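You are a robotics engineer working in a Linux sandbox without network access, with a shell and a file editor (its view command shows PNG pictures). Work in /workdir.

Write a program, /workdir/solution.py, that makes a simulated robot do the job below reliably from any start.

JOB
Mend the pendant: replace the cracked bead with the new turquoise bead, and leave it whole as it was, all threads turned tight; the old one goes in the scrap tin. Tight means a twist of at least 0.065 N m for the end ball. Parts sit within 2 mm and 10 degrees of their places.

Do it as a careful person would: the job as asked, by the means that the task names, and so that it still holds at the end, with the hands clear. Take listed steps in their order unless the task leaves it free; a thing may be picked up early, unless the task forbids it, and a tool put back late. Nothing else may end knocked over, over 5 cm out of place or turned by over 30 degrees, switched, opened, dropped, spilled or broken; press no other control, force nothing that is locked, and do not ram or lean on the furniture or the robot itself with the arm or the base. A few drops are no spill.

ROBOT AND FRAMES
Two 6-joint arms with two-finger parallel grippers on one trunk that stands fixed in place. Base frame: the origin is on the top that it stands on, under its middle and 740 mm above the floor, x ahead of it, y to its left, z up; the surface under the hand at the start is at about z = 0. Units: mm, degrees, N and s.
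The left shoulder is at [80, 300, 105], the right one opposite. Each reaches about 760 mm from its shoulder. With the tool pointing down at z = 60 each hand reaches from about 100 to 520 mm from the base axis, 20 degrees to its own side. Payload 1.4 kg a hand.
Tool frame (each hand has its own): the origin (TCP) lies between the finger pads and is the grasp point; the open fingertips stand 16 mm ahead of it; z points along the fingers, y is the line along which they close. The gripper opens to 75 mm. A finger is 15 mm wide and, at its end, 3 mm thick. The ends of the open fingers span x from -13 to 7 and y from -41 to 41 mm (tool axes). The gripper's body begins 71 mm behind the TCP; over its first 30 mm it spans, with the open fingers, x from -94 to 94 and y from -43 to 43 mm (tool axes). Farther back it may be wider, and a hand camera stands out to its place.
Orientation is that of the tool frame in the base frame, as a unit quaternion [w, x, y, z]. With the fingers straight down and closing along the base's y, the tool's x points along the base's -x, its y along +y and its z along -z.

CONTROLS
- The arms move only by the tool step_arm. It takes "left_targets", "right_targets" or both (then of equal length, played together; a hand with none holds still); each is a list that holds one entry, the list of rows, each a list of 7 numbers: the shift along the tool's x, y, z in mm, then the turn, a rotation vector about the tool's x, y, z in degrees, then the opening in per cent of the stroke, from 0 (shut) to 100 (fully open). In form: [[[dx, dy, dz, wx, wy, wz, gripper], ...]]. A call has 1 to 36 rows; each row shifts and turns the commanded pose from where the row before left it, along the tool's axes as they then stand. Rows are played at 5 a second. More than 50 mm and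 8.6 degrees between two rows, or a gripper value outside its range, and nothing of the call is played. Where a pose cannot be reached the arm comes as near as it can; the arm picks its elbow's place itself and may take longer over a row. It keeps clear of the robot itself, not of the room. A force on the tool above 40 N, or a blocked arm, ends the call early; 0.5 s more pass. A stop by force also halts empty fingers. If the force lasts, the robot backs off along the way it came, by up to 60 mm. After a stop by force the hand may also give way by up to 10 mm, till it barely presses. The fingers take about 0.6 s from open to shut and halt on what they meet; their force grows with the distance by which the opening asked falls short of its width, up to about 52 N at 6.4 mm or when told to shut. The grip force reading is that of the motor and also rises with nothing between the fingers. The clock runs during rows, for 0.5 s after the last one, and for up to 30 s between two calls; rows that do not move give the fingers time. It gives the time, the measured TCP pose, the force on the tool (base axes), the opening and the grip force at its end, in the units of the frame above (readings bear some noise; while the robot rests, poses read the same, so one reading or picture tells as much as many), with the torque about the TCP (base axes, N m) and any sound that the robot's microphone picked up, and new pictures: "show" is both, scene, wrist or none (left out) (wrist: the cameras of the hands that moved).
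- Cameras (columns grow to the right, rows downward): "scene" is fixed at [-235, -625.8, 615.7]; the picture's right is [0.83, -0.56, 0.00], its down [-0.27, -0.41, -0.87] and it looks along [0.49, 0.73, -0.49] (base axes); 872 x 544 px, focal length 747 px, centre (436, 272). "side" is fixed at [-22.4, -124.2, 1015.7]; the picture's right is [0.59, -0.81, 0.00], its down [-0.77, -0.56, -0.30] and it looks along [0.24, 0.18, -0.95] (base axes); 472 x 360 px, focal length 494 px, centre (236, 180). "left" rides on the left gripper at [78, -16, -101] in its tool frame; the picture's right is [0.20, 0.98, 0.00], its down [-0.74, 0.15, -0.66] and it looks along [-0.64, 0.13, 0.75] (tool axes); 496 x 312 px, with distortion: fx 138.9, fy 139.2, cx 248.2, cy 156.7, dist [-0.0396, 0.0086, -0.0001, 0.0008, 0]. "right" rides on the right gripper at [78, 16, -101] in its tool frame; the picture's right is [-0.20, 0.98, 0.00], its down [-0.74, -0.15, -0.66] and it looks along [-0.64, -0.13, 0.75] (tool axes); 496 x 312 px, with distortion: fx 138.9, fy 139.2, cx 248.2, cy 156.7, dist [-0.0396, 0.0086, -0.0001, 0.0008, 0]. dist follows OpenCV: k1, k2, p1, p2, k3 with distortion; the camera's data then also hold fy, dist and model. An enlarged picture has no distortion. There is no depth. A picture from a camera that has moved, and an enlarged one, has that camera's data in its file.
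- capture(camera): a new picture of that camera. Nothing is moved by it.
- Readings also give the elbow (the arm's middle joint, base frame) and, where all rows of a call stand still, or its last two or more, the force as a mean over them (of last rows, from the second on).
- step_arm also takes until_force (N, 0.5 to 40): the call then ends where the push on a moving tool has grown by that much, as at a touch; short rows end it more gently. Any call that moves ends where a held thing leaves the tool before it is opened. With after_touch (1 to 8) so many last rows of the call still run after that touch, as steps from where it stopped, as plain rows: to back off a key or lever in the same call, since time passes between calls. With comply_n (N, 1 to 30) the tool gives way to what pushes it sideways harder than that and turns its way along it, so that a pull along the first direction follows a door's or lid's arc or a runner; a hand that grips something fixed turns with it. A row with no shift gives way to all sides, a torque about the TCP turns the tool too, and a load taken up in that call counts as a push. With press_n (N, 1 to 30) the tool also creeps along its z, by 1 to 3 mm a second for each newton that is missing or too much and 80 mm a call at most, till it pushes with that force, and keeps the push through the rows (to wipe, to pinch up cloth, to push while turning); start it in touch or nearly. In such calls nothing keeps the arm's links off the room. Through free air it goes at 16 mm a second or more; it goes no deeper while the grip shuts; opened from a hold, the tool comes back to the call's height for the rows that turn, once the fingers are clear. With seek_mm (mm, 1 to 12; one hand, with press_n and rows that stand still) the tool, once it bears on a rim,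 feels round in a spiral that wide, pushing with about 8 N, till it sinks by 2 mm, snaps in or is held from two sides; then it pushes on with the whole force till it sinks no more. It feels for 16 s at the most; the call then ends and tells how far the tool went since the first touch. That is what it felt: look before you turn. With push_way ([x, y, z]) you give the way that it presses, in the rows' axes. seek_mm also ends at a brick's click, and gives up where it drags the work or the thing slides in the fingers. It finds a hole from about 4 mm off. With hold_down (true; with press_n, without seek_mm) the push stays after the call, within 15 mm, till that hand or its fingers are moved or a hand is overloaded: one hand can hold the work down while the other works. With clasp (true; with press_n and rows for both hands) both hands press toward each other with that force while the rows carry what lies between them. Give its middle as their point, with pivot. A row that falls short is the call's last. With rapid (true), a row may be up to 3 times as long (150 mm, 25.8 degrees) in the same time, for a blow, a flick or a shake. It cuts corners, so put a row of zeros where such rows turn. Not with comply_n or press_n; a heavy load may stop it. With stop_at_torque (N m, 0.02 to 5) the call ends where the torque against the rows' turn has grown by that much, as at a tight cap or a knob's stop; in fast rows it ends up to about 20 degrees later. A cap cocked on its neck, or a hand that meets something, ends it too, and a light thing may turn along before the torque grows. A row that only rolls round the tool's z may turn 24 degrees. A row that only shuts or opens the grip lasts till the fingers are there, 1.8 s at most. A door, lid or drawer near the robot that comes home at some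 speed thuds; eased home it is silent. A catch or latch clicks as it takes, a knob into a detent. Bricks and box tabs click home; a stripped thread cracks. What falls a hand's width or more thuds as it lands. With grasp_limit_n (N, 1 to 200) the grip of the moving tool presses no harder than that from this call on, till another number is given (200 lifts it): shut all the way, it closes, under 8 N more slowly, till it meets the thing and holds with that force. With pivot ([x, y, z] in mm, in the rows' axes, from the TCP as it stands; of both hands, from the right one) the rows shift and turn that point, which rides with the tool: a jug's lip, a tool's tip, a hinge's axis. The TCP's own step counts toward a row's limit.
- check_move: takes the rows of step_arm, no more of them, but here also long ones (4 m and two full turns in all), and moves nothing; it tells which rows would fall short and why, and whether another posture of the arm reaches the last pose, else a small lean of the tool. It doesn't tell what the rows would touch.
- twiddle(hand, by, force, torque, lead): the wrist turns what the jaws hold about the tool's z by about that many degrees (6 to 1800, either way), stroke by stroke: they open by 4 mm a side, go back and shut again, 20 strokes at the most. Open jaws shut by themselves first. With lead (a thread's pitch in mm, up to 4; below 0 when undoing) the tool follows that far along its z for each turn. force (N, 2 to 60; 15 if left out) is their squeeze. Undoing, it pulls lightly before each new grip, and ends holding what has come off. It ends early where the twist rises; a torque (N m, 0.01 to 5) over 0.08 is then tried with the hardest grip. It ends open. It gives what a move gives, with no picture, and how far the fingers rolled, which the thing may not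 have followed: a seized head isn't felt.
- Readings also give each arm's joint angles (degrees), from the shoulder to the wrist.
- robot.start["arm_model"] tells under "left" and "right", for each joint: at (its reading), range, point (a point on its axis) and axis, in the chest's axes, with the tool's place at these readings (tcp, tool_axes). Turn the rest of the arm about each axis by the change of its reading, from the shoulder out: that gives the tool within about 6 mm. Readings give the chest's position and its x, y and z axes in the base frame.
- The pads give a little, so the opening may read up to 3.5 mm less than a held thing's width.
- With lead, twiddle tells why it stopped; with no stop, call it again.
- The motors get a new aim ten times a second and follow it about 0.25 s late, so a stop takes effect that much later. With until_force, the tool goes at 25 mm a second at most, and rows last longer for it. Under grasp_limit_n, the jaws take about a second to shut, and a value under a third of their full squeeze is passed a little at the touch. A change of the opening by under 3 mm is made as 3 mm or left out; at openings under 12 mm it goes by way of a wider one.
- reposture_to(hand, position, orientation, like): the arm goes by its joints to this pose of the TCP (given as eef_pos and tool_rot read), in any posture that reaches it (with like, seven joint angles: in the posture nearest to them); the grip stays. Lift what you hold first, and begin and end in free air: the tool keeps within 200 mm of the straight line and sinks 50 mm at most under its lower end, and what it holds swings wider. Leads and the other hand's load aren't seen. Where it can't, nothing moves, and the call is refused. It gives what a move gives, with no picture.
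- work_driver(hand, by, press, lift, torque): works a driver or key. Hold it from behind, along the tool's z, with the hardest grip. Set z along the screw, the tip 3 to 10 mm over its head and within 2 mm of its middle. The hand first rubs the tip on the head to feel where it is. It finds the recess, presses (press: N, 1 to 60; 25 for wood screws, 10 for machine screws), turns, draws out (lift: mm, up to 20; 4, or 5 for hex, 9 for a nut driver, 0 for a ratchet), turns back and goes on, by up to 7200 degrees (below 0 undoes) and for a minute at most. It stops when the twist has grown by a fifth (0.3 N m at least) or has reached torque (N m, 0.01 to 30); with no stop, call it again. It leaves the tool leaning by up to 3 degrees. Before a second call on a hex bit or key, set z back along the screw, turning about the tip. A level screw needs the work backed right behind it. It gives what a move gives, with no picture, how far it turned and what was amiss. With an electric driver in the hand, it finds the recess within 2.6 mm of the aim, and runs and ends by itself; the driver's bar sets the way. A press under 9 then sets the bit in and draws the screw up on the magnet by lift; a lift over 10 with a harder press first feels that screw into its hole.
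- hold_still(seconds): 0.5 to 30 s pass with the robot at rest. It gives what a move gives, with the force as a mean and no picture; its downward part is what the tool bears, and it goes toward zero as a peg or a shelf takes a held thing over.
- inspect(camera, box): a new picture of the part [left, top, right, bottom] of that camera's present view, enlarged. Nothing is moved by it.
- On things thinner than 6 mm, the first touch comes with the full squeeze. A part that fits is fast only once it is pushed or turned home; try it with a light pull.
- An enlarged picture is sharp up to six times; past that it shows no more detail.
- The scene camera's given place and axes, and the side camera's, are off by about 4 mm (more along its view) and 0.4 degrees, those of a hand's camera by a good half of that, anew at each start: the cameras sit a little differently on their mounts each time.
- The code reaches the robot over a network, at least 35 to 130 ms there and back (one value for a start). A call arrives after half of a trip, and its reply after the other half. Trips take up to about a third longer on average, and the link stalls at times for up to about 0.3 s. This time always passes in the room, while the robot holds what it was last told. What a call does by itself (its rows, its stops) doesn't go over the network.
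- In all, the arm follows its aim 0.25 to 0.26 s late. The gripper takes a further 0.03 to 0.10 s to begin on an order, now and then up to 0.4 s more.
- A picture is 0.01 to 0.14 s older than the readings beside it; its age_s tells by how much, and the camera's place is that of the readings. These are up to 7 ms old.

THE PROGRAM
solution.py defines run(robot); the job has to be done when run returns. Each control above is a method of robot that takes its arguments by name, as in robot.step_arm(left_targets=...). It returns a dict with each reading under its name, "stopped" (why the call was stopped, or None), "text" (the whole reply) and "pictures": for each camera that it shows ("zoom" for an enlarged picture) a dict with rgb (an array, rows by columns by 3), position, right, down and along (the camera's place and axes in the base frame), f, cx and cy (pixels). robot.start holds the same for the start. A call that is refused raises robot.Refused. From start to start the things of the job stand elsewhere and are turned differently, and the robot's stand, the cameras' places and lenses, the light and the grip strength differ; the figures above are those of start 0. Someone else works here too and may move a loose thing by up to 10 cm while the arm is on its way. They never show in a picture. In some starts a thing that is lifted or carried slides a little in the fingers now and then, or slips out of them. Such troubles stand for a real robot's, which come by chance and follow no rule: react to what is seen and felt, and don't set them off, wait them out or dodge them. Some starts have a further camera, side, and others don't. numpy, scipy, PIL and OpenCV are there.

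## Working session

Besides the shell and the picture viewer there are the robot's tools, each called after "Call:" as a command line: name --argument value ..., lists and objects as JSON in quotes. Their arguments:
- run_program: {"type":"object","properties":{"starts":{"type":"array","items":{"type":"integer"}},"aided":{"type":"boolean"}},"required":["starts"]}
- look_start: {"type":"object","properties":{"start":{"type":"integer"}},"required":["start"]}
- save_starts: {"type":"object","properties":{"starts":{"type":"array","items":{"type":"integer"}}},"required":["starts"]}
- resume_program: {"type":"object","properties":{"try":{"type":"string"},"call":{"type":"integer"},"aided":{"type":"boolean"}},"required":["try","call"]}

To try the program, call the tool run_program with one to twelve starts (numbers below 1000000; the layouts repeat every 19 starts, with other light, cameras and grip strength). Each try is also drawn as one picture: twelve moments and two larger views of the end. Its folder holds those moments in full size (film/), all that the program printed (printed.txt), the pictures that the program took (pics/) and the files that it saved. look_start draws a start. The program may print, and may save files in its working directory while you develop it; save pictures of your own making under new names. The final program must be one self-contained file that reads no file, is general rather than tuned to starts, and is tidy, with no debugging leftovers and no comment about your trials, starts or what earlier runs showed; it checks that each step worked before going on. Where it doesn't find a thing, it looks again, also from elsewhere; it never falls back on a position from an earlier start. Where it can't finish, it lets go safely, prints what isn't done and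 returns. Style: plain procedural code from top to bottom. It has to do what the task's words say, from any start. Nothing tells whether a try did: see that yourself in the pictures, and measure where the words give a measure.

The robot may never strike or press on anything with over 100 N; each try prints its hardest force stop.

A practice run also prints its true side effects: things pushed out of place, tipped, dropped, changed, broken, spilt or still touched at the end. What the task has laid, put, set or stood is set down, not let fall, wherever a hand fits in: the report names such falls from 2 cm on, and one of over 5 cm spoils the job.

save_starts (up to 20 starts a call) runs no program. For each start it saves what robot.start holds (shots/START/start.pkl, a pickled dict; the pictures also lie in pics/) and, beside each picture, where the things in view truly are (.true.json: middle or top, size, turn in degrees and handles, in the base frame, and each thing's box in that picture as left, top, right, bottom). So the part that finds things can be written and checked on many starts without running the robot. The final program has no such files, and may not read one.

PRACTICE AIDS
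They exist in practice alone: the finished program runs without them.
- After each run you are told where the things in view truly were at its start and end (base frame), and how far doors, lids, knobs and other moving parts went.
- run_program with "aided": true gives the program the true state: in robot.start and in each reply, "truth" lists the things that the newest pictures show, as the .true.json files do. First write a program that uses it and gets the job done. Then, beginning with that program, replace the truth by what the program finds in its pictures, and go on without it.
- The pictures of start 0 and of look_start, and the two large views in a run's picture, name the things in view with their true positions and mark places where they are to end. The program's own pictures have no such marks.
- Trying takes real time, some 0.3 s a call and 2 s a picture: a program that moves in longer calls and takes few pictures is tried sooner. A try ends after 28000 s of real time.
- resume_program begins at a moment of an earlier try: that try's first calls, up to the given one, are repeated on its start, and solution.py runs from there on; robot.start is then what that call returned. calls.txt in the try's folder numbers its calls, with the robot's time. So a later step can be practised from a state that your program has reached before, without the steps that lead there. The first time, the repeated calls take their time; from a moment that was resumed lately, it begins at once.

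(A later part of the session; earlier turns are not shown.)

View /workdir/tmp/a.png

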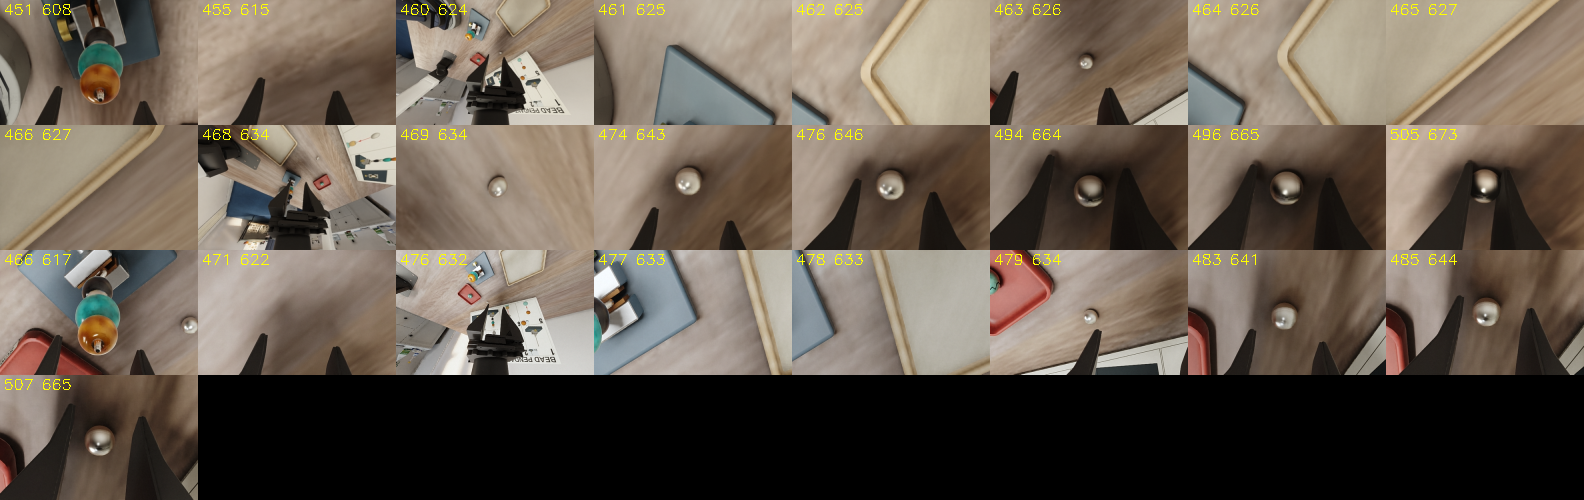

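```bash
cd /workdir && cat build.sh final.sh && wc -l src/* && cat dbg.py | head -80
```

```text
cat src/[a-z]_*.py $@ > solution.py; python lint.py
cat src/[a-z]_*.py | grep -v '^ *\(DEBUG\|SAY\|FEEL\)(' | python -c "
import sys
s=sys.stdin.read().replace('    fit = sight_part(job, arm, part, (5.0, 4.0))','    sight_part(job, arm, part, (5.0, 4.0))')
open('solution.py','w').write(s.rstrip('\n')+'\n')"
python lint.py -u
   88 src/a_head.py
  242 src/b_arm.py
  156 src/c_find.py
  216 src/d_measure.py
  122 src/e_plan.py
  238 src/f_look.py
  305 src/g_act.py
  124 src/h_job.py
 1491 total
import pickle
np.set_printoptions(precision=2,suppress=True,linewidth=200)
DBG=[0]
def DEBUG(picture,parts,points,edges,match,tint,shine,tints,numbers,strength,gaps,middle):
    if LOG and parts!=[BALL]: print('   fit',DBG[0],'m%.2f'%match,' '.join('%s:%d:%.2f'%(p.name[:3],(numbers==k).sum(),tints[numbers==k].mean()) for k,p in enumerate(parts) if (numbers==k).any()),'held' if picture.blocks else '',file=LOG)
    if LOG and parts==[BALL]: print('   ballfit',DBG[0],'m%.2f t%.2f s%.2f n%d'%(match,tint,shine,len(points)),'held' if picture.blocks else '',file=LOG)
    im=picture.rgb.copy()
    for u in edges: cv2.circle(im,(int(u[0]),int(u[1])),1,(255,0,0),-1)
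    cv2.putText(im,f'{DBG[0]} {parts[-1].name} m{match:.2f} t{tint:.2f} s{shine:.2f} n{len(points)}',(4,300),0,.6,(255,255,0),2)
    cv2.imwrite(f'fit{DBG[0]:03d}.png',im[:,:,::-1]); DBG[0]+=1
def TR(robot,*names):
    if 'truth' not in robot.start: return ''
    r=robot.capture(camera='scene'); T={t['name']:t for t in r.get('truth',[]) if 'centre' in t}
    return ' '.join(f"{k[:5]}{tuple(map(int,v['centre']))}y{int(v['yaw'])}t{v['tilt']}" for k,v in T.items() if k[:3] in names)
def ST(arm): r=arm.reply; return f"F{r[arm.side+'_ft_force']} Tz{r[arm.side+'_torque'][2]} gap{arm.gap} g{r[arm.side+'_grip_force']}"
_play=play_aims; LOG=open('moves.txt','w') if __import__('os').getcwd()!='/workdir' else None
def play_aims(arm,aims,passed=(),**o):
    import inspect as I
    try: _play(arm,aims,passed,**o)
    finally:
        r=arm.reply; who='<'.join(f.function for f in I.stack()[1:6] if f.function not in ('follow','run','play_aims','carry_out'))
        ex=[l[:150] for l in r['text'].split('\n') if not l.startswith(('left_','right_','chest','time','truth','left joints','right joints'))]
        a=forward(arm,aims[-1]+arm.offset)[0]; p=tool_pose(arm)[0]
        print(r['time'],who,len(aims)-1,'p',p,'aim-p',a-p,'slack',arm.slack,'j6 %.0f'%arm.motors[5],ST(arm),ex or '',file=LOG,flush=True)
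def SAY(*a,quiet=False):
    a=[round(float(x),2) if isinstance(x,float) else x for x in a]
    print('##',*a,file=LOG,flush=True)
    if not quiet: print(*a)
def FEEL(arm,sent,gone): print('   feel sent %.1f gone %.1f'%(sent,gone),ST(arm),file=LOG,flush=True)
_search=search; SN=[0]
def search(job,pictures,pattern,around,reach,step,turns=(0.0,),allowed=None):
    r=_search(job,pictures,pattern,around,reach,step,turns,allowed)
    if LOG:
        name='leaflet' if pattern is LEAFLET else 'tray' if pattern is TRAY else 'tin' if pattern is TIN else pattern[0][0]
        SAY('search',SN[0],name,len(pictures),r[0],r[1],quiet=True)
        pickle.dump(dict(leaflet=job.leaflet,pics=[{k:v for k,v in vars(p).items() if k!='layers'} for p in pictures] if name!='leaflet' and (len(pictures)<3 or name=='tray') else None,around=around,r=r),open(f's{SN[0]:02d}_{name}.pkl','wb')); SN[0]+=1
    return r
CMD={}
_rows=rows_through
def track(arm,aims):
    if arm.side not in CMD:
        r=arm.robot.start; CMD[arm.side]=[np.array(r[arm.side+'_eef_pos']),Rotation.from_quat(np.roll(r[arm.side+'_tool_rot'],-1)).as_matrix()]
    c=CMD[arm.side]
    for row in _rows(arm,aims)[arm.side+'_targets'][0]:
        c[0]=c[0]+c[1]@row[:3]; c[1]=c[1]@rotation(row[3:6])
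_play2=play_aims
def play_aims(arm,aims,passed=(),**o):
    track(arm,aims)
    try: _play2(arm,aims,passed,**o)
    finally:
        c=CMD[arm.side]; j=arm.motors.copy()
        for _ in range(30):
            p,R,J=forward(arm,j); j=j+np.clip(np.linalg.solve(J.T@J+1e-5*np.eye(6),J.T@np.r_[c[0]-p,rotation_vector(c[1]@R.T)]),-3,3)
        print('      q',arm.motors.round(1),'cmd-q',j-arm.motors,'cmd-p',c[0]-forward(arm,arm.motors)[0],file=LOG,flush=True)
```

```bash
cd /workdir && sh final.sh && wc solution.py && sed -n 1,420p solution.py
```

```text
 1464  8330 67352 solution.py
"""Mend the bead pendant: swap the cracked bead for the new one and screw the end ball back on.

One arm does the work.  It unscrews the end ball and lays it and the amber bead on the table, sets
the cracked bead in the scrap tin, threads the new bead and the amber one, and screws the ball tight.

Lengths are in mm and angles in degrees.  The arm's readings are some degrees off, so the
program measures the joints' offsets with the hand camera and plans in true coordinates.
"""
import re
from collections import namedtuple
from types import SimpleNamespace

import cv2
import numpy as np
from scipy.ndimage import gaussian_filter1d
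from scipy.optimize import least_squares
from scipy.spatial.transform import Rotation

UP = np.array([0.0, 0.0, 1.0])
JOINTS = [0, 1, 3, 4, 5, 6]    # the readings of the six joints that move

# A part is a sphere with flats `half` from its centre; on the pin its centre is at height `seat`.
Part = namedtuple("Part", "name colour radius half seat")
ONYX = Part("onyx bead", "dark", 8.7, 7.5, 65.6)
SPACER = Part("spacer bead", "silver", 7.0, 6.0, 79.0)
CRACKED = Part("cracked bead", "green", 11.4, 9.5, 94.5)
NEW = Part("turquoise bead", "green", 11.4, 9.5, 94.5)
AMBER = Part("amber bead", "amber", 9.35, 8.0, 112.0)
BALL = Part("end ball", "silver", 6.9, 5.7, 125.7)
PIN_TOP = 125.0
TRAY_FLOOR = 6.0
TIN_FLOOR = 4.0


class Setback(Exception):
    """A step didn't go as planned; the robot looks again and repeats it."""


# ---------------------------------------------------------------- geometry

def unit(v):
    return v / np.linalg.norm(v, axis=-1, keepdims=True)


def length(v):
    return np.linalg.norm(v, axis=-1)


def rotation(vector):
    return Rotation.from_rotvec(np.radians(vector)).as_matrix()


def rotation_vector(matrix):
    return np.degrees(Rotation.from_matrix(matrix).as_rotvec())


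def turned(matrix, vector):
    return np.einsum("...ij,...j->...i", matrix, vector)


def grid(*ranges):
    return np.stack(np.meshgrid(*ranges, indexing="ij"), axis=-1).reshape(-1, len(ranges)).astype(float)


def ring(radius, height=0.0, count=12):
    angles = np.arange(count) * 2 * np.pi / count
    return np.stack([radius * np.cos(angles), radius * np.sin(angles), np.full(count, height)], axis=1)


def frame(half_x, half_y, height, count=5):
    """Points along a level rectangle."""
    steps = np.linspace(-1, 1, count)
    return np.vstack([grid(steps * half_x, [-half_y, half_y], [height]),
                      grid([-half_x, half_x], steps[1:-1] * half_y, [height])])


def placed(points, places):
    """A thing's own points in the base frame, for places given as x, y and turn."""
    x, y, turn = np.moveaxis(places, -1, 0)[..., None]
    cos, sin = np.cos(np.radians(turn)), np.sin(np.radians(turn))
    return np.stack([x + cos * points[:, 0] - sin * points[:, 1], y + sin * points[:, 0] + cos * points[:, 1],
                     0 * x + points[:, 2]], axis=-1)


def above(place, height):
    return np.array([place[0], place[1], height])


# ---------------------------------------------------------------- the arm

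BACKLASH = np.array([0.12, 0.03, 0.0, 0.0, 0.03, 0.12])
LEAST_BEND = 42.0    # with a straighter elbow the hand can't be steered finely


def make_arm(robot, side):
    """An arm's model and state.

    `offset` is the true joint angles less those read, `slack` the commanded angles less those reached,
    `mount` the camera's shift and turn from its nominal place, `hold` the held part's centre in tool axes.
    """
    model = robot.start["arm_model"][side]
    chest = UP * robot.start["chest position"][2]
    sign = 1 if side == "right" else -1
    along = unit(np.array([-0.6432, -sign * 0.1330, 0.7541]))
    down = unit(np.cross(along, [-sign * 0.2026, 0.9793, 0.0]))
    arm = SimpleNamespace(
        robot=robot, side=side, at=np.array(model["at"])[JOINTS], limits=np.array(model["range"])[JOINTS],
        axes=unit(np.array(model["axis"])[JOINTS]), points=np.array(model["point"])[JOINTS] + chest,
        tcp=model["tcp"] + chest, tool=Rotation.from_matrix(np.array(model["tool_axes"]).T).as_matrix(),
        lens=np.array([78.2, sign * 16.1, -100.2]), lens_axes=np.stack([np.cross(down, along), down, along], 1),
        offset=np.zeros(6), mount=np.zeros(6), backlash=BACKLASH, friction=np.full(6, 0.25), slack=np.zeros(6),
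        motors=None, lag=np.zeros(6), sent=np.zeros(6), opening=100.0, gains=None, tips=[], raised=False,
        held=None, hold=None, lean=0.0)
    arm.limits[2, 0] = LEAST_BEND
    take_readings(arm, robot.start)
    return arm


def forward(arm, joints):
    """Tool position, tool axes and Jacobian at these joint angles (one set or many)."""
    steps = rotation(((joints - arm.at)[..., None] * arm.axes).reshape(-1, 3)).reshape(*joints.shape, 3, 3)
    turn, shift, axes, points = np.eye(3) + 0 * steps[..., 0, :, :], 0.0, [], []
    for k in range(6):
        axes.append(turn @ arm.axes[k])
        points.append(turn @ arm.points[k] + shift)
        turn = turn @ steps[..., k, :, :]
        shift = points[-1] - turn @ arm.points[k]
    position = turn @ arm.tcp + shift
    jacobian = np.concatenate([np.radians(np.cross(axes, position - np.array(points))), axes], axis=-1)
    return position, turn @ arm.tool, np.moveaxis(jacobian, 0, -1)


def inverse(arm, position, axes, joints, thrift=0.0):
    """True joint angles for a pose, and by how many degrees the joints' limits make the tool miss it.

    With some thrift the tool stays a little tilted, where that spares the joints a long way.
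    """
    low, high = arm.limits.T + arm.offset + [[1.5], [-1.5]]
    weight = np.array([1.0, 1.0, 1.0, 0.3, 0.3, 0.3])
    first = joints = np.clip(joints, low, high)
    for _ in range(40):
        now, now_axes, jacobian = forward(arm, joints)
        error = np.r_[position - now, rotation_vector(axes @ now_axes.T)]
        free = np.ones(6)
        for _ in range(2):
            system = jacobian * weight[:, None] * free
            step = np.linalg.solve(system.T @ system + (1e-3 + thrift) * np.eye(6),
                                   system.T @ (error * weight) + thrift * free * (first - joints))
            free[((joints <= low) & (step < 0)) | ((joints >= high) & (step > 0))] = 0
        if np.abs(step).max() < 0.002:
            break
        joints = np.clip(joints + step * min(1.0, 15 / np.abs(step).max()), low, high)
    return joints, length(error)


def take_readings(arm, reply, passed=()):
    """Keep the reply's readings.

    The rounded motor angles are sharpened by the tool's pose.  Each joint lags its motor by its
    backlash, to a side that follows from the angles passed on the way.
    """
    joints = np.array(reply[arm.side + "_joint angles"])[JOINTS]
    position, axes, jacobian = forward(arm, joints)
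    turn = rotation_vector(Rotation.from_quat(np.roll(reply[arm.side + "_tool_rot"], -1)).as_matrix() @ axes.T)
    system = np.vstack([jacobian[:3] / 0.12, jacobian[3:] / 0.06, np.eye(6) / 0.04])
    misfit = np.r_[(reply[arm.side + "_eef_pos"] - position) / 0.12, turn / 0.06, np.zeros(6)]
    motors = joints + np.linalg.lstsq(system, misfit, rcond=None)[0]
    if arm.motors is not None:
        way = [arm.motors] + [np.where(np.abs(angles - motors) < 0.5, motors, angles) for angles in passed] + [motors]
        for step in np.diff(way, axis=0):
            arm.lag = np.clip(arm.lag + step / np.maximum(arm.backlash, 0.08), -1, 1)
    arm.motors, arm.joints = motors, motors - arm.backlash * arm.lag
    arm.gap = reply[arm.side + "_finger_gap"]
    arm.reply = reply


def tool_pose(arm):
    return forward(arm, arm.joints + arm.offset)[:2]


def bearing(arm, point):
    """The direction from the arm's foot to a point."""
    return np.degrees(np.arctan2(point[1] - arm.points[0][1], point[0] - arm.points[0][0]))


def hand_axes(arm, point, roll=0.0, lean=0.0):
    """Tool axes over a point: fingers down and leaning away from the arm's foot, then turned clockwise."""
    return rotation(UP * (bearing(arm, point) - roll)) @ rotation([0, -lean, 0]) @ np.diag([-1.0, 1.0, -1.0])


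def grips(arm, part):
    return -5.0 < arm.gap - 2 * part.radius < 1.5


def rows_through(arm, aims):
    """The rows that step the command from the first of these motor angles through the others."""
    positions, axes, _ = forward(arm, np.array(aims))
    backs = axes[:-1].swapaxes(1, 2)
    rows = np.c_[turned(backs, np.diff(positions, axis=0)), rotation_vector(backs @ axes[1:]),
                 np.full(len(backs), arm.opening)]
    return {arm.side + "_targets": [rows.tolist()]}


def play_aims(arm, aims, passed=(), **options):
    reply = arm.robot.step_arm(**rows_through(arm, aims), **options)
    take_readings(arm, reply, () if reply["stopped"] else passed)
    arm.slack = (arm.motors if reply["stopped"] else aims[-1]) - arm.joints
    arm.sent = arm.sent + aims[-1] - aims[0]
    if reply["stopped"]:
        raise Setback(reply["stopped"])
    if arm.held and not grips(arm, arm.held):
        raise Setback("the %s has left the fingers" % arm.held.name)


def in_rows(arm, path):
    """Split the steps of a path that are too long for one row."""
    path = np.array([arm.joints + arm.offset, *path])
    positions, axes, _ = forward(arm, path)
    counts = 1 + np.maximum(length(np.diff(positions, axis=0)) // 35,
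                            length(rotation_vector(axes[1:] @ axes[:-1].swapaxes(1, 2))) // 7.3).astype(int)
    return np.vstack([np.linspace(*ends, count + 1)[1:] for *ends, count in zip(path, path[1:], counts)])


def led_aims(arm, targets, lead=1.0):
    """The present aim, then those that bring the joints to the targets: each is led by its friction and backlash.

    In free air no joint stays farther than that from its command, which keeps the reckoning from drifting.
    """
    play = arm.friction + arm.backlash
    joints, slack = arm.joints, np.clip(arm.slack, -play, play)
    aims = [joints + slack]
    for target in targets:
        step = target - joints
        led = np.clip(slack + lead * step * np.clip(np.abs(step) * 60, 0, 10), -play, play)
        joints, slack = target, np.where(step * (led - slack) > 0, led, slack)
        aims.append(joints + slack)
    return aims


def follow(arm, path, lead=1.0):
    """Run through true joint angles."""
    targets = in_rows(arm, path) - arm.offset
    aims = led_aims(arm, targets, lead)
    for first in range(0, len(targets), 36):
        play_aims(arm, aims[first:first + 37], targets[first:first + 36])


def relax(arm):
    """Take back any push beyond what the joints' friction holds."""
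    held = np.clip(arm.joints + arm.slack, arm.motors - arm.friction / 2, arm.motors + arm.friction / 2)
    play_aims(arm, [arm.joints + arm.slack, held])


def eased(count):
    """Shares of a way for so many rows, starting and ending gently."""
    time = np.arange(1, count + 1) / count
    return time - 0.6 * np.sin(2 * np.pi * time) / (2 * np.pi)


def joint_path(arm, poses):
    joints, path = arm.joints + arm.offset, []
    for position, axes in poses:
        joints, _ = inverse(arm, position, axes, joints)
        path.append(joints)
    return path


def line_to(arm, position, axes, pace):
    """Move in a straight line, by about `pace` mm a row."""
    start, start_axes = tool_pose(arm)
    turn = rotation_vector(axes @ start_axes.T)
    count = int(max(length(position - start) / pace, length(turn) / 4)) + 2
    poses = [(start + share * (position - start), rotation(turn * share) @ start_axes) for share in eased(count)]
    follow(arm, joint_path(arm, poses))
    if length(tool_pose(arm)[0] - position) > 25:
        raise Setback("the hand can't get there")


def settle_at(arm, position, axes, within):
    """Correct what friction has left.  The joints stick and slip, so it may take many tries."""
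    before = arm.sent - arm.joints
    for tries in range(30):
        now, _, jacobian = forward(arm, arm.joints + arm.offset)
        if length((now - position) * [1, 1, 0.6]) < within * (1 + tries / 20):
            break
        in_vain = arm.sent - arm.joints - before
        if length(jacobian[:3] @ in_vain) > 18:
            play_aims(arm, [arm.joints + arm.slack + in_vain * share for share in (1, 0.5, 0)])
            raise Setback("the hand is held back")
        follow(arm, [inverse(arm, position, axes, arm.joints + arm.offset, thrift=0.1)[0]], lead=0.0)
    relax(arm)


def feel(arm, rise, firmness=2.5):
    """Go up or down by the shoulder alone, so that no other joint's friction leads the tool astray.

    Gives True once the way is made, False where the tool is held back; it then still pushes.
    """
    start, _, jacobian = forward(arm, arm.joints + arm.offset)
    per_mm, least_lag = np.eye(6)[1] * np.sign(rise) / jacobian[2, 1], 0.0
    follow(arm, [arm.joints + arm.offset + share * 1.5 * per_mm for share in eased(2)])
    for sent in np.arange(1.5, abs(rise) + 20, 1.5):
        gone = (tool_pose(arm)[0][2] - start[2]) * np.sign(rise)
        least_lag = min(least_lag, sent - gone)
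        if gone > abs(rise):
            return True
        if sent - gone - least_lag > firmness * (1 + 0.24 / length(per_mm)):
            break
        play_aims(arm, [arm.joints + arm.slack + share * 1.5 * per_mm for share in (0, 0.5, 1)])
    return False


def measure_friction(arm):
    """Rock every joint in free air: what it loses at a reversal is twice its friction."""
    rock, lost = np.array([2.0, -2.0, 2.0, -2.0, 3.0, 4.0]), []
    for sign in (1, -1, 1, -1, 1, -1):
        before = arm.motors
        play_aims(arm, [before + sign * rock * share for share in [0, *eased(5)]])
        lost.append(np.abs(rock) - np.abs(arm.motors - before))
    arm.friction = np.clip(0.42 * np.mean(lost[1:], axis=0), 0.05, 1.2)
    arm.slack = -np.sign(rock) * (arm.friction + arm.backlash)


def set_fingers(arm, gap, **options):
    arm.opening = float(np.clip(gap / 0.75, 0, 100))
    play_aims(arm, [arm.joints + arm.slack] * 3, **options)


# ---------------------------------------------------------------- finding things by their colours

def fixed_picture(data):
    return SimpleNamespace(
        rgb=data["rgb"], f=data["f"], centre=np.array([data["cx"], data["cy"]]), position=np.array(data["position"]),
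        axes=np.array([data["right"], data["down"], data["along"]]).T, gains=None, layers={}, blocks=[])


def project(picture, points):
    local = (points - picture.position) @ picture.axes
    return picture.centre + picture.f * local[..., :2] / np.maximum(local[..., 2:], 1e-3)


def rays(picture, pixels):
    return unit(np.insert((pixels - picture.centre) / picture.f, 2, 1.0, axis=-1)) @ picture.axes.T


def in_picture(picture, pixels, margin=0.0):
    return ((pixels >= margin) & (pixels < np.array(picture.rgb.shape[1::-1]) - margin)).all(axis=-1)


def pick(image, pixels):
    pixels = np.clip(pixels, 0, np.array(image.shape[1::-1]) - 1).astype(int)
    return image[pixels[..., 1], pixels[..., 0]]


def wood_gains(picture):
    """Colour gains that give the table top a standard brown, whatever the light and the camera."""
    pixels = project(picture, grid(np.arange(60, 500, 4), np.arange(-300, 300, 4), [0]))
    colours = pick(picture.rgb, pixels[in_picture(picture, pixels)]) + 1.0
    warmth = np.log(colours[:, 0] / colours[:, 2])
    colours, warmth = colours[colours[:, 1] > 45], warmth[colours[:, 1] > 45]
    low, high = np.percentile(warmth, [50, 88])
    return np.array([140.0, 114.0, 96.0]) / np.median(colours[(warmth >= low) & (warmth <= high)], axis=0)


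def ramp(values, start, end):
    return np.clip((values - start) / (end - start), 0, 1)


def colour_layers(picture):
    """For each colour name, how much each pixel has it, from 0 to 1."""
    if not picture.layers:
        gains = wood_gains(picture) if picture.gains is None else picture.gains
        red, green, blue = cv2.split(np.log(cv2.GaussianBlur(picture.rgb * gains, (0, 0), 0.7) + 6))
        light = np.exp(np.maximum(red, green))
        redness, blueness = red - green, blue - green
        lit = ramp(light, 35, 55)
        grey = np.log(picture.rgb.mean(axis=2) + 10)
        detail = (cv2.GaussianBlur(grey, (0, 0), 0.5) - cv2.GaussianBlur(grey, (0, 0), 3.0)) ** 2
        picture.layers = {
            "dark": ramp(light, 95, 60),
            "amber": ramp(blueness, -0.5, -0.75) * ramp(redness, 0.15, 0.3),
            "green": ramp(redness, -0.15, -0.35) * ramp(blueness, 0.2, 0.1) * lit,
            "red": ramp(redness, 0.45, 0.65) * ramp(blueness, -0.6, -0.4),
            "slate": ramp(redness - blueness, 0.05, -0.08) * ramp(blueness, -0.02, 0.04) * lit,
            "pale": ramp(redness, 0.16, 0.09) * ramp(redness, -0.15, -0.05) * ramp(light, 90, 120),
            "tan": ramp(redness, -0.15, -0.05) * np.maximum(
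                ramp(redness + blueness, 0.005, -0.06) * ramp(light, 80, 110),
                ramp(redness, 0.16, 0.12) * ramp(blueness, -0.02, -0.06) * ramp(light, 145, 170)),
            "silver": ramp(redness - blueness, 0.3, 0.2) * ramp(redness, -0.2, -0.1),
            "glint": ramp(np.sqrt(cv2.GaussianBlur(detail, (0, 0), 0.8)), 0.02, 0.11),
            "wood": (ramp(redness, 0.09, 0.15) * ramp(redness, 0.45, 0.35) * ramp(blueness, -0.42, -0.32) * lit),
        }
    return picture.layers


def on_leaflet(across, up):
    """Points of the leaflet's leaning face, measured from the middle of its lower edge."""
    points = grid(across, up)
    return np.stack([points[:, 0], 0.485 * points[:, 1], 0.875 * points[:, 1]], axis=1)


# A pattern lists a thing's colours: the colour, its weight, and the points of the thing that have it.
LEAFLET = [("dark", 0.5, on_leaflet([115, 185], [40, 65, 90])),
           ("dark", 0.5, np.vstack([on_leaflet([-172, -128], [163]), on_leaflet([20, 75], [36]),
                                    on_leaflet([-13], [265]), on_leaflet([-50], [215])])),
           ("pale", 1.0, np.vstack([on_leaflet([-195, -105, -80, -20, 10, 90], [70, 100, 200, 230]),
                                    on_leaflet([60, 120, 180], [295]), on_leaflet([120, 190], [215, 14])])),
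           ("amber", 0.5, np.vstack([on_leaflet([-117], [131]), on_leaflet([-153], [80])])),
           ("green", 0.3, np.vstack([on_leaflet([-153], [28]), on_leaflet([184], [265]), on_leaflet([48], [98])])),
           ("wood", 0.6, grid(np.linspace(-200, 200, 9), [-14], [0]))]
TRAY = [("tan", 1.0, np.vstack([frame(66, 56, 11, 7), frame(55, 45, TRAY_FLOOR), frame(30, 25, TRAY_FLOOR, 3)])),
        ("tan", -1.0, np.vstack([frame(75, 65, 7, 7), frame(88, 78, 0)]))]
TIN = [("red", 1.0, np.vstack([frame(20, 20, 6, 3), frame(34, 34, 8), frame(40, 40, 14, 7)])),
       ("red", -1.0, np.vstack([frame(51, 51, 12, 7), frame(60, 60, 8, 7)]))]
CLAMP = [("slate", 1.0, np.vstack([frame(41, 31, 12, 7), frame(34, 25, 14)])),
         ("slate", -1.0, np.vstack([frame(51, 41, 8, 7), frame(60, 50, 8, 7)]))]


def pendant_pattern(stack):
    rings = [(part.colour, 1.0, ring(0.8 * part.radius, part.seat, 8)) for part in stack if part.colour != "silver"]
```

```bash
cd /workdir && sed -n 420,800p solution.py
```

```text
    rings = [(part.colour, 1.0, ring(0.8 * part.radius, part.seat, 8)) for part in stack if part.colour != "silver"]
    base = [("slate", 1.0, np.vstack([ring(28, 14), ring(35, 14)])), ("slate", -1.0, ring(62, 8))]
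    return [(colour, weight / (len(rings) + 1), points) for colour, weight, points in rings + base]


def part_pattern(part):
    height, colour = part.half + TRAY_FLOOR / 2, "glint" if part is BALL else part.colour
    inside = np.vstack([ring(share * part.radius, height, 8) for share in (0.4, 0.8)])
    around = ring(part.radius + 10, height)
    return [(colour, 1.0, inside), (colour, -1.0, around)] + [("red", -1.0, around)] * (part is not CRACKED)


def hidden(job, picture, points):
    """Which points lie behind the leaflet or a held part, seen from this camera."""
    out = np.zeros(points.shape[:-1], bool)
    for centre, radius in picture.blocks:
        out |= length(np.cross(unit(points - picture.position), centre - picture.position)) < radius + 2
    if job.leaflet is not None:
        axes = rotation([0, 0, job.leaflet[2]]) @ rotation([-29.0, 0, 0])
        eye, local = (picture.position - above(job.leaflet, 0)) @ axes, (points - above(job.leaflet, 0)) @ axes
        share = eye[1] / (eye[1] - local[..., 1] + 1e-6)
        across, _, up = np.moveaxis(eye + share[..., None] * (local - eye), -1, 0)
        out |= (share > 0) & (share < 1.01) & (np.abs(across) < 225) & (up > -5) & (up < 320)
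    return out


def pattern_score(job, pictures, pattern, places):
    """How well the pictures show the pattern at each place: about 1 at best."""
    score = np.zeros(len(places))
    for colour, weight, points in pattern:
        points, total, seen = placed(points, places), 0.0, 0.0
        for picture in pictures:
            pixels = project(picture, points)
            shown = in_picture(picture, pixels) * 1.0
            if pattern is not LEAFLET:
                shown *= ~hidden(job, picture, points)
            tint = pick(colour_layers(picture)[colour], pixels)
            if colour != "dark":
                shown *= 1 - pick(colour_layers(picture)["dark"], pixels) * (1 - tint)
            total = total + (tint * shown).sum(axis=1)
            seen = seen + shown.sum(axis=1)
        doubt = 0.12 * points.shape[1]
        score += weight * (total + doubt * (weight < 0) * 0.5) / (seen + doubt)
    return score


def search(job, pictures, pattern, around, reach, step, turns=(0.0,), allowed=None):
    """The place (x, y, turn) within reach that shows the pattern best, and its score."""
    span = np.arange(-reach, reach + 1, step)
    places = grid(around[0] + span, around[1] + span, turns)
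    places = places[length(places[:, :2] - around[:2]) <= reach]
    if allowed:
        places = places[allowed(places)]
    if not len(places):
        return np.r_[around[:2], 0.0], -np.inf
    spacing = np.array([step, step, turns[1] - turns[0] if len(turns) > 1 else 0.0])
    nudges = np.unique(grid(*[[-1, 0, 1]] * 3) * spacing, axis=0)
    for keep in (200, 40, 8, 1):
        scores = np.concatenate([pattern_score(job, pictures, pattern, some)
                                 for some in np.array_split(places, len(places) // 20000 + 1)])
        best, nudges = places[np.argsort(-scores)[:keep]], nudges / 2
        places = (best[:, None] + nudges).reshape(-1, 3)
    return best[0], scores.max()


# ---------------------------------------------------------------- measuring with the hand camera

def lens_pose(arm, joints, offset, mount):
    position, axes, _ = forward(arm, joints + offset)
    return position + axes @ (arm.lens + mount[:3]), axes @ rotation(mount[3:]) @ arm.lens_axes


def place_picture(arm, picture):
    """Give a hand picture the camera's place as it is best known now."""
    picture.position, picture.axes = lens_pose(arm, picture.motors - arm.backlash * picture.lag, arm.offset, arm.mount)
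    return picture


def held_centre(arm):
    position, axes = tool_pose(arm)
    return position + axes @ arm.hold


def hand_picture(arm, point=None, zoom=1.0, nominal=False):
    """The whole view, or an enlarged part round a point."""
    raw = arm.robot.start["pictures"][arm.side]
    size = np.array(raw["rgb"].shape[1::-1])
    box, corner = np.ceil(size / zoom), np.zeros(2)
    if point is not None:
        position, axes = lens_pose(arm, arm.joints, arm.offset, arm.mount * (not nominal))
        local = (point - position) @ axes
        slope = local[:2] / local[2]
        pixel = [raw["cx"], raw["cy"]] + raw["f"] * slope * (1 + raw["dist"][0] * (slope @ slope))
        corner = np.clip(np.round(pixel - box / 2), 0, size - box)
    reply = arm.robot.inspect(camera=arm.side, box=np.r_[corner, corner + box].astype(int).tolist())
    picture = fixed_picture(reply["pictures"]["zoom"])
    picture.motors, picture.lag, picture.gains = arm.motors, arm.lag, arm.gains
    picture.blocks = [(held_centre(arm), arm.held.radius + 1.0)] if arm.held else []
    return place_picture(arm, picture)


def behind_fingers(arm, picture, points):
    position, axes = tool_pose(arm)
    way = picture.position + (points - picture.position)[:, None] * np.linspace(0.3, 1.03, 150)[:, None]
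    x, y, z = np.moveaxis((way - position) @ axes, -1, 0)
    y = np.abs(y) - arm.gap / 2
    return ((z < 17.5) & (x < 8.5) & (y > -0.8) & (y < 4.5 + 0.3 * (16 - z))).any(axis=1)


def outlines(arm, picture, parts, centres, blocks):
    """The spheres' outline points that the camera sees freely, and for each the number of its part."""
    circle = ring(1.0, count=120)
    spheres = [(centre, part.radius) for centre, part in zip(centres, parts)] + list(blocks)
    points, numbers = [], []
    for number, (part, centre) in enumerate(zip(parts, centres)):
        sight = unit(centre - picture.position)
        across = unit(np.cross(sight, picture.axes[:, 1]))
        sine = part.radius / length(centre - picture.position)
        rim = centre + part.radius * (circle @ [across, np.cross(sight, across), sight] * np.sqrt(1 - sine ** 2)
                                      - sight * sine)
        free = (np.abs(rim[:, 2] - centre[2]) < part.half - 0.7) & ~behind_fingers(arm, picture, rim)
        for other, radius in spheres:
            if length(other - picture.position) < length(centre - picture.position):
                free &= length(np.cross(unit(rim - picture.position), other - picture.position)) > radius + 0.6
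        free &= in_picture(picture, project(picture, rim), 8)
        points.append(rim[free])
        numbers += [number] * free.sum()
    return np.vstack(points), np.array(numbers, int)


def nearest_edges(image, pixels, normals, reach):
    """The strongest colour edge along each normal, and its strength."""
    steps = np.arange(-reach, reach + 0.01, 0.25)
    profiles = 0
    for aside in (-1.5, 0, 1.5):
        where = pixels[:, None] + steps[:, None] * normals[:, None] + aside * normals[:, None, ::-1] * [1, -1] - 0.5
        profiles = profiles + cv2.remap(image, where.astype(np.float32), None, cv2.INTER_LINEAR,
                                        borderMode=cv2.BORDER_REPLICATE) / 3
    slopes = 4 * length(gaussian_filter1d(profiles, 2.5, axis=1, order=1, mode="nearest"))
    peak = np.argmax(slopes * np.exp(-0.8 * (steps / reach) ** 2), axis=1).clip(1, len(steps) - 2)
    before, at, after = (slopes[np.arange(len(peak)), peak + k] for k in (-1, 0, 1))
    shift = steps[peak] + 0.25 * np.clip((before - after) / (2 * np.minimum(before - 2 * at + after, -1e-6)), -1, 1)
    return pixels + shift[:, None] * normals, at


def best_shift(picture, parts, centres, points, numbers, spread):
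    """The shift, within the spread across and along the line of sight, that lays the outlines on edges."""
    image = cv2.GaussianBlur(picture.rgb.astype(np.float32), (0, 0), 1.5)
    slope = (cv2.Sobel(image, -1, 1, 0) + 1j * cv2.Sobel(image, -1, 0, 1)) / 8
    grain = (slope ** 2).sum(axis=2)
    grain /= np.abs(grain) + 4
    normals = unit(project(picture, points) - project(picture, centres[numbers])) @ [1, 1j]
    inner = 0.75 * points + 0.25 * centres[numbers]

    def score(shifts):
        total = (pick(grain, project(picture, points[::2] + shifts[:, None])) * np.conj(normals[::2]) ** 2).real.mean(1)
        for number in set(numbers):
            tint = pick(colour_layers(picture)[parts[number].colour],
                        project(picture, inner[numbers == number][::4] + shifts[:, None]))
            total += 0.4 * tint.mean(axis=1) * np.mean(numbers == number)
        return total

    sight = unit(centres.mean(axis=0) - picture.position)
    across = unit(np.cross(sight, picture.axes[:, 1]))
    span = np.arange(-spread[0], spread[0] + 0.1, 0.35)
    shifts = grid(span, span, np.arange(-spread[1], spread[1] + 0.1, 4.0)) @ [across, np.cross(sight, across), sight]
    return shifts[np.argmax(np.concatenate([score(some) for some in np.array_split(shifts, len(shifts) // 2000 + 1)]))]


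def measure(arm, parts, middle, spread=(4.0, 4.0), blocks=(), picture=None):
    """Fit the outlines of one part, or of parts on the pin, whose mean centre is near `middle`.

    Gives that centre, the parts' axis and whether they are seen beyond doubt; None where they aren't there.
    """
    heights = np.array([part.seat for part in parts])
    heights, axis = (heights - heights.mean())[:, None], UP
    radii = np.array([part.radius for part in parts])
    picture = picture or hand_picture(arm, middle, 6.0)
    points, numbers = outlines(arm, picture, parts, middle + heights * axis, blocks)
    if len(points) < 25:
        return None
    middle = middle + best_shift(picture, parts, middle + heights * axis, points, numbers, spread)
    image = cv2.GaussianBlur(picture.rgb.astype(np.float32), (0, 0), 0.7)
    for reach in (1.5 if len(parts) > 2 else 0.8, 0.8, 0.6, 0.4, 0.4):
        points, numbers = outlines(arm, picture, parts, middle + heights * axis, blocks)
        if len(points) < 25:
            return None
        pixels = project(picture, points)
        normals = unit(pixels - project(picture, middle + heights[numbers] * axis))
        edges, strength = nearest_edges(image, pixels, normals,
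                                        max(2.0, reach * picture.f / length(middle - picture.position)))
        sights, trust = rays(picture, edges), np.minimum(strength / 6, 1)

        def gaps(x):
            centres = x[:3] + heights[numbers] * unit(np.r_[x[3:], 1.0])
            return length(np.cross(sights, centres - picture.position)) - radii[numbers]

        x = least_squares(lambda x: np.r_[gaps(x) * trust, x[3:] * (0.3 if len(parts) > 2 else 30)],
                          np.r_[middle, axis[:2] / axis[2]], loss="cauchy", f_scale=reach / 6).x
        middle, axis = x[:3], unit(np.r_[x[3:], 1.0])
    match = np.mean((np.abs(gaps(x)) < 0.9 * length(middle - picture.position) / picture.f) & (strength > 1.5))
    inside = project(picture, np.linspace(middle + heights[numbers] * axis, points, 11)[2:9])
    layers, light = colour_layers(picture), np.log(pick(image, inside).mean(axis=-1) + 10)
    tints = np.array([pick(layers[parts[number].colour], pixel) for number, pixel in zip(numbers, inside[-2])])
    if parts == [BALL]:
        looks_right, distinct = arm.held is BALL or np.percentile(light, 99) - np.median(light) > 0.15, match > 0.7
    else:
        shaded = tints + 0.5 * pick(layers["dark"], inside[-2])
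        looks_right = shaded.mean() > 0.3 and all(
            shaded[numbers == number].mean() > 0.2 for number, part in enumerate(parts)
            if part.colour != "silver" and np.sum(numbers == number) > 20)
        distinct = match > 0.55 and tints.mean() > 0.3
    if match < 0.45 or not looks_right:
        return None
    return SimpleNamespace(middle=middle, axis=axis, distinct=distinct, picture=picture)


def find_fingertips(arm, pictures):
    """Where the camera sees the open fingers' tips.  They are dark in every picture; the background isn't."""
    picture = place_picture(arm, pictures[-1])
    light = np.max([cv2.GaussianBlur(each.rgb.mean(axis=2), (0, 0), 1) for each in pictures], axis=0)
    position, axes = tool_pose(arm)
    for side in (-1, 1):
        tip = np.array([5.5, side * 39.6, 16.0])
        left, top = np.maximum(project(picture, position + axes @ tip).astype(int) - 35, 0)
        patch = light[top:top + 80, left:left + 70]
        dark = patch < (np.percentile(patch, 8) + np.median(patch[:15])) / 2
        count, labels = cv2.connectedComponents(dark.astype(np.uint8))
        rows, columns = np.nonzero(labels == 1 + np.argmax(np.bincount(labels[-1], minlength=count + 1)[1:]))
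        columns = columns[rows < rows.min(initial=80) + 5]
        if 30 < len(columns) < 90 and rows.min() > 0:
            pixel = np.array([left + columns.mean() + 0.5, top + rows.min()])
            arm.tips.append((tip, rays(picture, pixel) @ picture.axes))


def calibrate(job, arm):
    """Fit the joints' offsets, the camera's mount and the pendant's place to the sightings; gives the worst miss."""
    motors, lags, seen, axes, heights, depth_error, axis_error = (
        np.array([getattr(each, name) for each in job.sightings])
        for name in ("motors", "lag", "seen", "axis", "height", "depth_error", "axis_error"))
    doubt = np.r_[np.repeat([3.0, 3.0, 1.5, 0.3, 0.06, 0.06], 3) * (0.1 if job.calibrated else 1.0), 12.0, 12.0]

    def misfit(x):
        lenses, lens_axes = lens_pose(arm, motors - x[12:18] * lags, x[:6], x[6:12])
        miss = turned(lens_axes.swapaxes(1, 2), above(x[18:], 0) + heights[:, None] * UP - lenses) - seen
        depth = (miss * unit(seen)).sum(axis=1, keepdims=True)
        lens, turn = arm.lens + x[6:9], rotation(x[9:12]) @ arm.lens_axes
        return np.concatenate(
            [(miss - depth * unit(seen)).ravel() / 0.4, depth[:, 0] / depth_error,
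             (np.degrees(turned(lens_axes, axes)[:, :2]) / axis_error[:, None]).ravel(),
             *[np.cross(turn @ sight, tip - lens) / 0.15 for tip, sight in arm.tips],
             (x - job.prior) / doubt])

    x = least_squares(misfit, np.r_[arm.offset, arm.mount, arm.backlash, job.pendant], loss="soft_l1", f_scale=2).x
    aim = arm.joints + arm.slack
    arm.offset, arm.mount, arm.backlash, job.pendant = x[:6], x[6:12], x[12:18], x[18:]
    arm.joints = arm.motors - arm.backlash * arm.lag
    arm.slack = aim - arm.joints
    return 0.4 * length(misfit(x)[:3 * len(seen)].reshape(-1, 3)).max()


def note_sighting(job, arm, parts, fit):
    """Calibrate anew with this and the last few views of the beads on the pin; gives the worst miss."""
    picture = fit.picture
    seen = (fit.middle - picture.position) @ picture.axes
    size = sum(part.radius for part in parts if part.colour != "silver") + 4.0
    job.sightings.append(SimpleNamespace(
        motors=picture.motors, lag=picture.lag, seen=seen, axis=fit.axis @ picture.axes,
        height=np.mean([part.seat for part in parts]), depth_error=0.8 + (length(seen) / 150) ** 2 * 200 / size ** 2,
        axis_error={3: 2.0, 4: 1.0, 5: 0.7}.get(len(parts), 1e3)))
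    del job.sightings[:-6]
    return calibrate(job, arm)


def at_height(fit, height):
    """Where the line of sight to a fitted centre passes a known height."""
    sight = fit.middle - fit.picture.position
    return fit.picture.position + sight * (height - fit.picture.position[2]) / sight[2]


# ---------------------------------------------------------------- keeping clear of things

TRAVEL_HEIGHT = 172.0


def rod(start, end, radius):
    """A rod as a row of spheres: x, y, z and radius."""
    count = int(length(np.subtract(end, start)) / 12) + 2
    return np.c_[np.linspace(start, end, count), np.full(count, radius)]


def other_arm(job, arm):
    return job.arms["left" if arm.side == "right" else "right"]


def arm_spheres(arm):
    position, axes = tool_pose(arm)
    elbow, wrist = arm.reply[arm.side + "_elbow"], position - 220 * axes[:, 2]
    return np.vstack([rod(above(arm.points[0], 105), elbow, 45), rod(elbow, wrist, 45), rod(wrist, position, 100)])


def obstacles(job, arm, goal=(0.0, 0.0)):
    """What the hand must keep clear of, apart from the parts at its goal."""
    spheres = [rod([0, 0, 0], [0, 0, 70], 55), rod([0, 0, 60], [-90, 0, 400], 38), arm_spheres(other_arm(job, arm))]
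    spheres += [rod(above(each.points[0], 0), above(each.points[0], 105), 52) for each in job.arms.values()]
    spheres.append(rod(above(job.pendant, 20), above(job.pendant, 30), 30))
    if length(job.pendant - goal[:2]) > 1:
        spheres.append(rod(above(job.pendant, 50), above(job.pendant, 122), 12))
    spheres += [np.r_[centre, part.radius] for part, centre in job.lying.items() if length(centre[:2] - goal[:2]) > 1]
    for place, points in ((job.leaflet, on_leaflet(np.arange(-210, 211, 14), np.arange(0, 304, 15))),
                          (job.tray, frame(68, 58, 11, 30)), (job.tin, frame(44, 44, 16, 20)),
                          (job.clamp, frame(44, 34, 12, 20))):
        if place is not None:
            spheres.append(np.c_[placed(points, place), np.full(len(points), 2.0)])
    return np.vstack(spheres)


def clearance(arm, spheres, position, axes, gap):
    """The hand's least distance from the obstacles; boxes stand for its fingers, camera and wrist."""
    half = gap / 2
    boxes = np.array([[-14, 7, half + 5, 6, 16], [-30, 8, half + 14, -15, 6], [-55, 9, half + 22, -32, -15],
                      [-96, 10, max(half + 32, 48), -80, -32], [0, 100, 35, -122, -82], [-80, -8, 36, -300, -80]])
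    low, high = boxes[:, [0, 2, 3]] * [1, -1, 1], boxes[:, [1, 2, 4]]
    local = ((spheres[:, :3] - position) @ axes)[:, None]
    to_boxes = length(np.maximum(np.maximum(low - local, local - high), 0)).min(axis=1)
    wrist = position + axes @ [-44, 0, -160]
    to_motor = length(spheres[:, :3] - wrist - 65 * unit(above(wrist - arm.points[0], 0))) - 42
    return (np.minimum(to_boxes, to_motor) - spheres[:, 3]).min()


def posture(arm, position, axes):
    """True joint angles for a pose anywhere, and how far they miss it."""
    swing = (bearing(arm, position) - bearing(arm, arm.tcp)) * arm.axes[0][2]
    return inverse(arm, position, axes, arm.at + np.eye(6)[0] * swing)


def reachable(arm, position, axes):
    """Whether the joints reach a pose from above, and the robot finds it clear of itself."""
    joints, misses = zip(*[posture(arm, position + UP * rise, axes) for rise in (35, -4)])
    if max(misses) > 0.5:
        return False
    way = np.linspace(arm.joints + arm.slack, joints[0] - arm.offset, 4)
    verdict = arm.robot.check_move(**rows_through(arm, [*way, joints[1] - arm.offset]))["text"]
    return not re.search(r"fall short: row [\d, ]*4", verdict)


def choose_grip(job, arm, point, depth, gap, leans):
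    """The roll and lean with which the hand best gets at a point from above, and how much room it has there."""
    spheres, choices = obstacles(job, arm, point), []
    for lean, roll in grid(leans, np.arange(-105, 106, 7.5)):
        axes = hand_axes(arm, point, roll, lean)
        position = point - depth * axes[:, 2]
        room = min(clearance(arm, spheres, position + UP * rise, axes, gap) + rise / 8 for rise in (0, 30, 60))
        cost = 2 * lean + 0.1 * abs(roll - job.roll) + 40 * np.exp(-room / 10) + 200 * (room < 2)
        choices.append((cost, roll, lean, room, position, axes))
    for _, roll, lean, room, position, axes in sorted(choices, key=lambda choice: choice[0]):
        if reachable(arm, position, axes):
            return roll, lean, room
    return 0.0, leans[0], -np.inf


def travel(job, arm, position, roll=0.0, lean=0.0):
    """Go to a pose by the simplest way that is clear: straight, over the top, or drawn in toward the foot."""
    if posture(arm, position, hand_axes(arm, position, roll, lean))[1] > 30:
        raise Setback("the hand can't get there")
    start, start_axes = tool_pose(arm)
    local = hand_axes(arm, start).T @ start_axes
    here = np.r_[start, np.degrees(np.arctan2(-local[0, 1], local[1, 1])), np.degrees(np.arcsin(local[2, 0]))]
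    there = np.r_[position, roll, lean]
    high = [np.r_[end[:2], max(end[2], TRAVEL_HEIGHT), end[3:]] for end in (here, there)]
    routes = [[here, np.r_[there[:2], max(here[2], there[2]), there[3:]], there] if here[2] > there[2] else
              [here, np.r_[here[:2], there[2], here[3:]], there], [here, *high, there]]
    for radius, swing in grid([260, 200], [0, -12, 12]):
        angle = np.radians(bearing(arm, start) + swing)
        inner = np.r_[arm.points[0][:2] + radius * np.array([np.cos(angle), np.sin(angle)]), TRAVEL_HEIGHT, here[3], 0]
        routes.append([here, inner, high[1], there])
    spheres, choices = obstacles(job, arm), []
    for route in routes:
        steps = []
        for first, second in zip(route, route[1:]):
            count = int(np.ceil(max(length(second[:3] - first[:3]) / 16, np.abs(second - first)[3:].max() / 3.5)))
```

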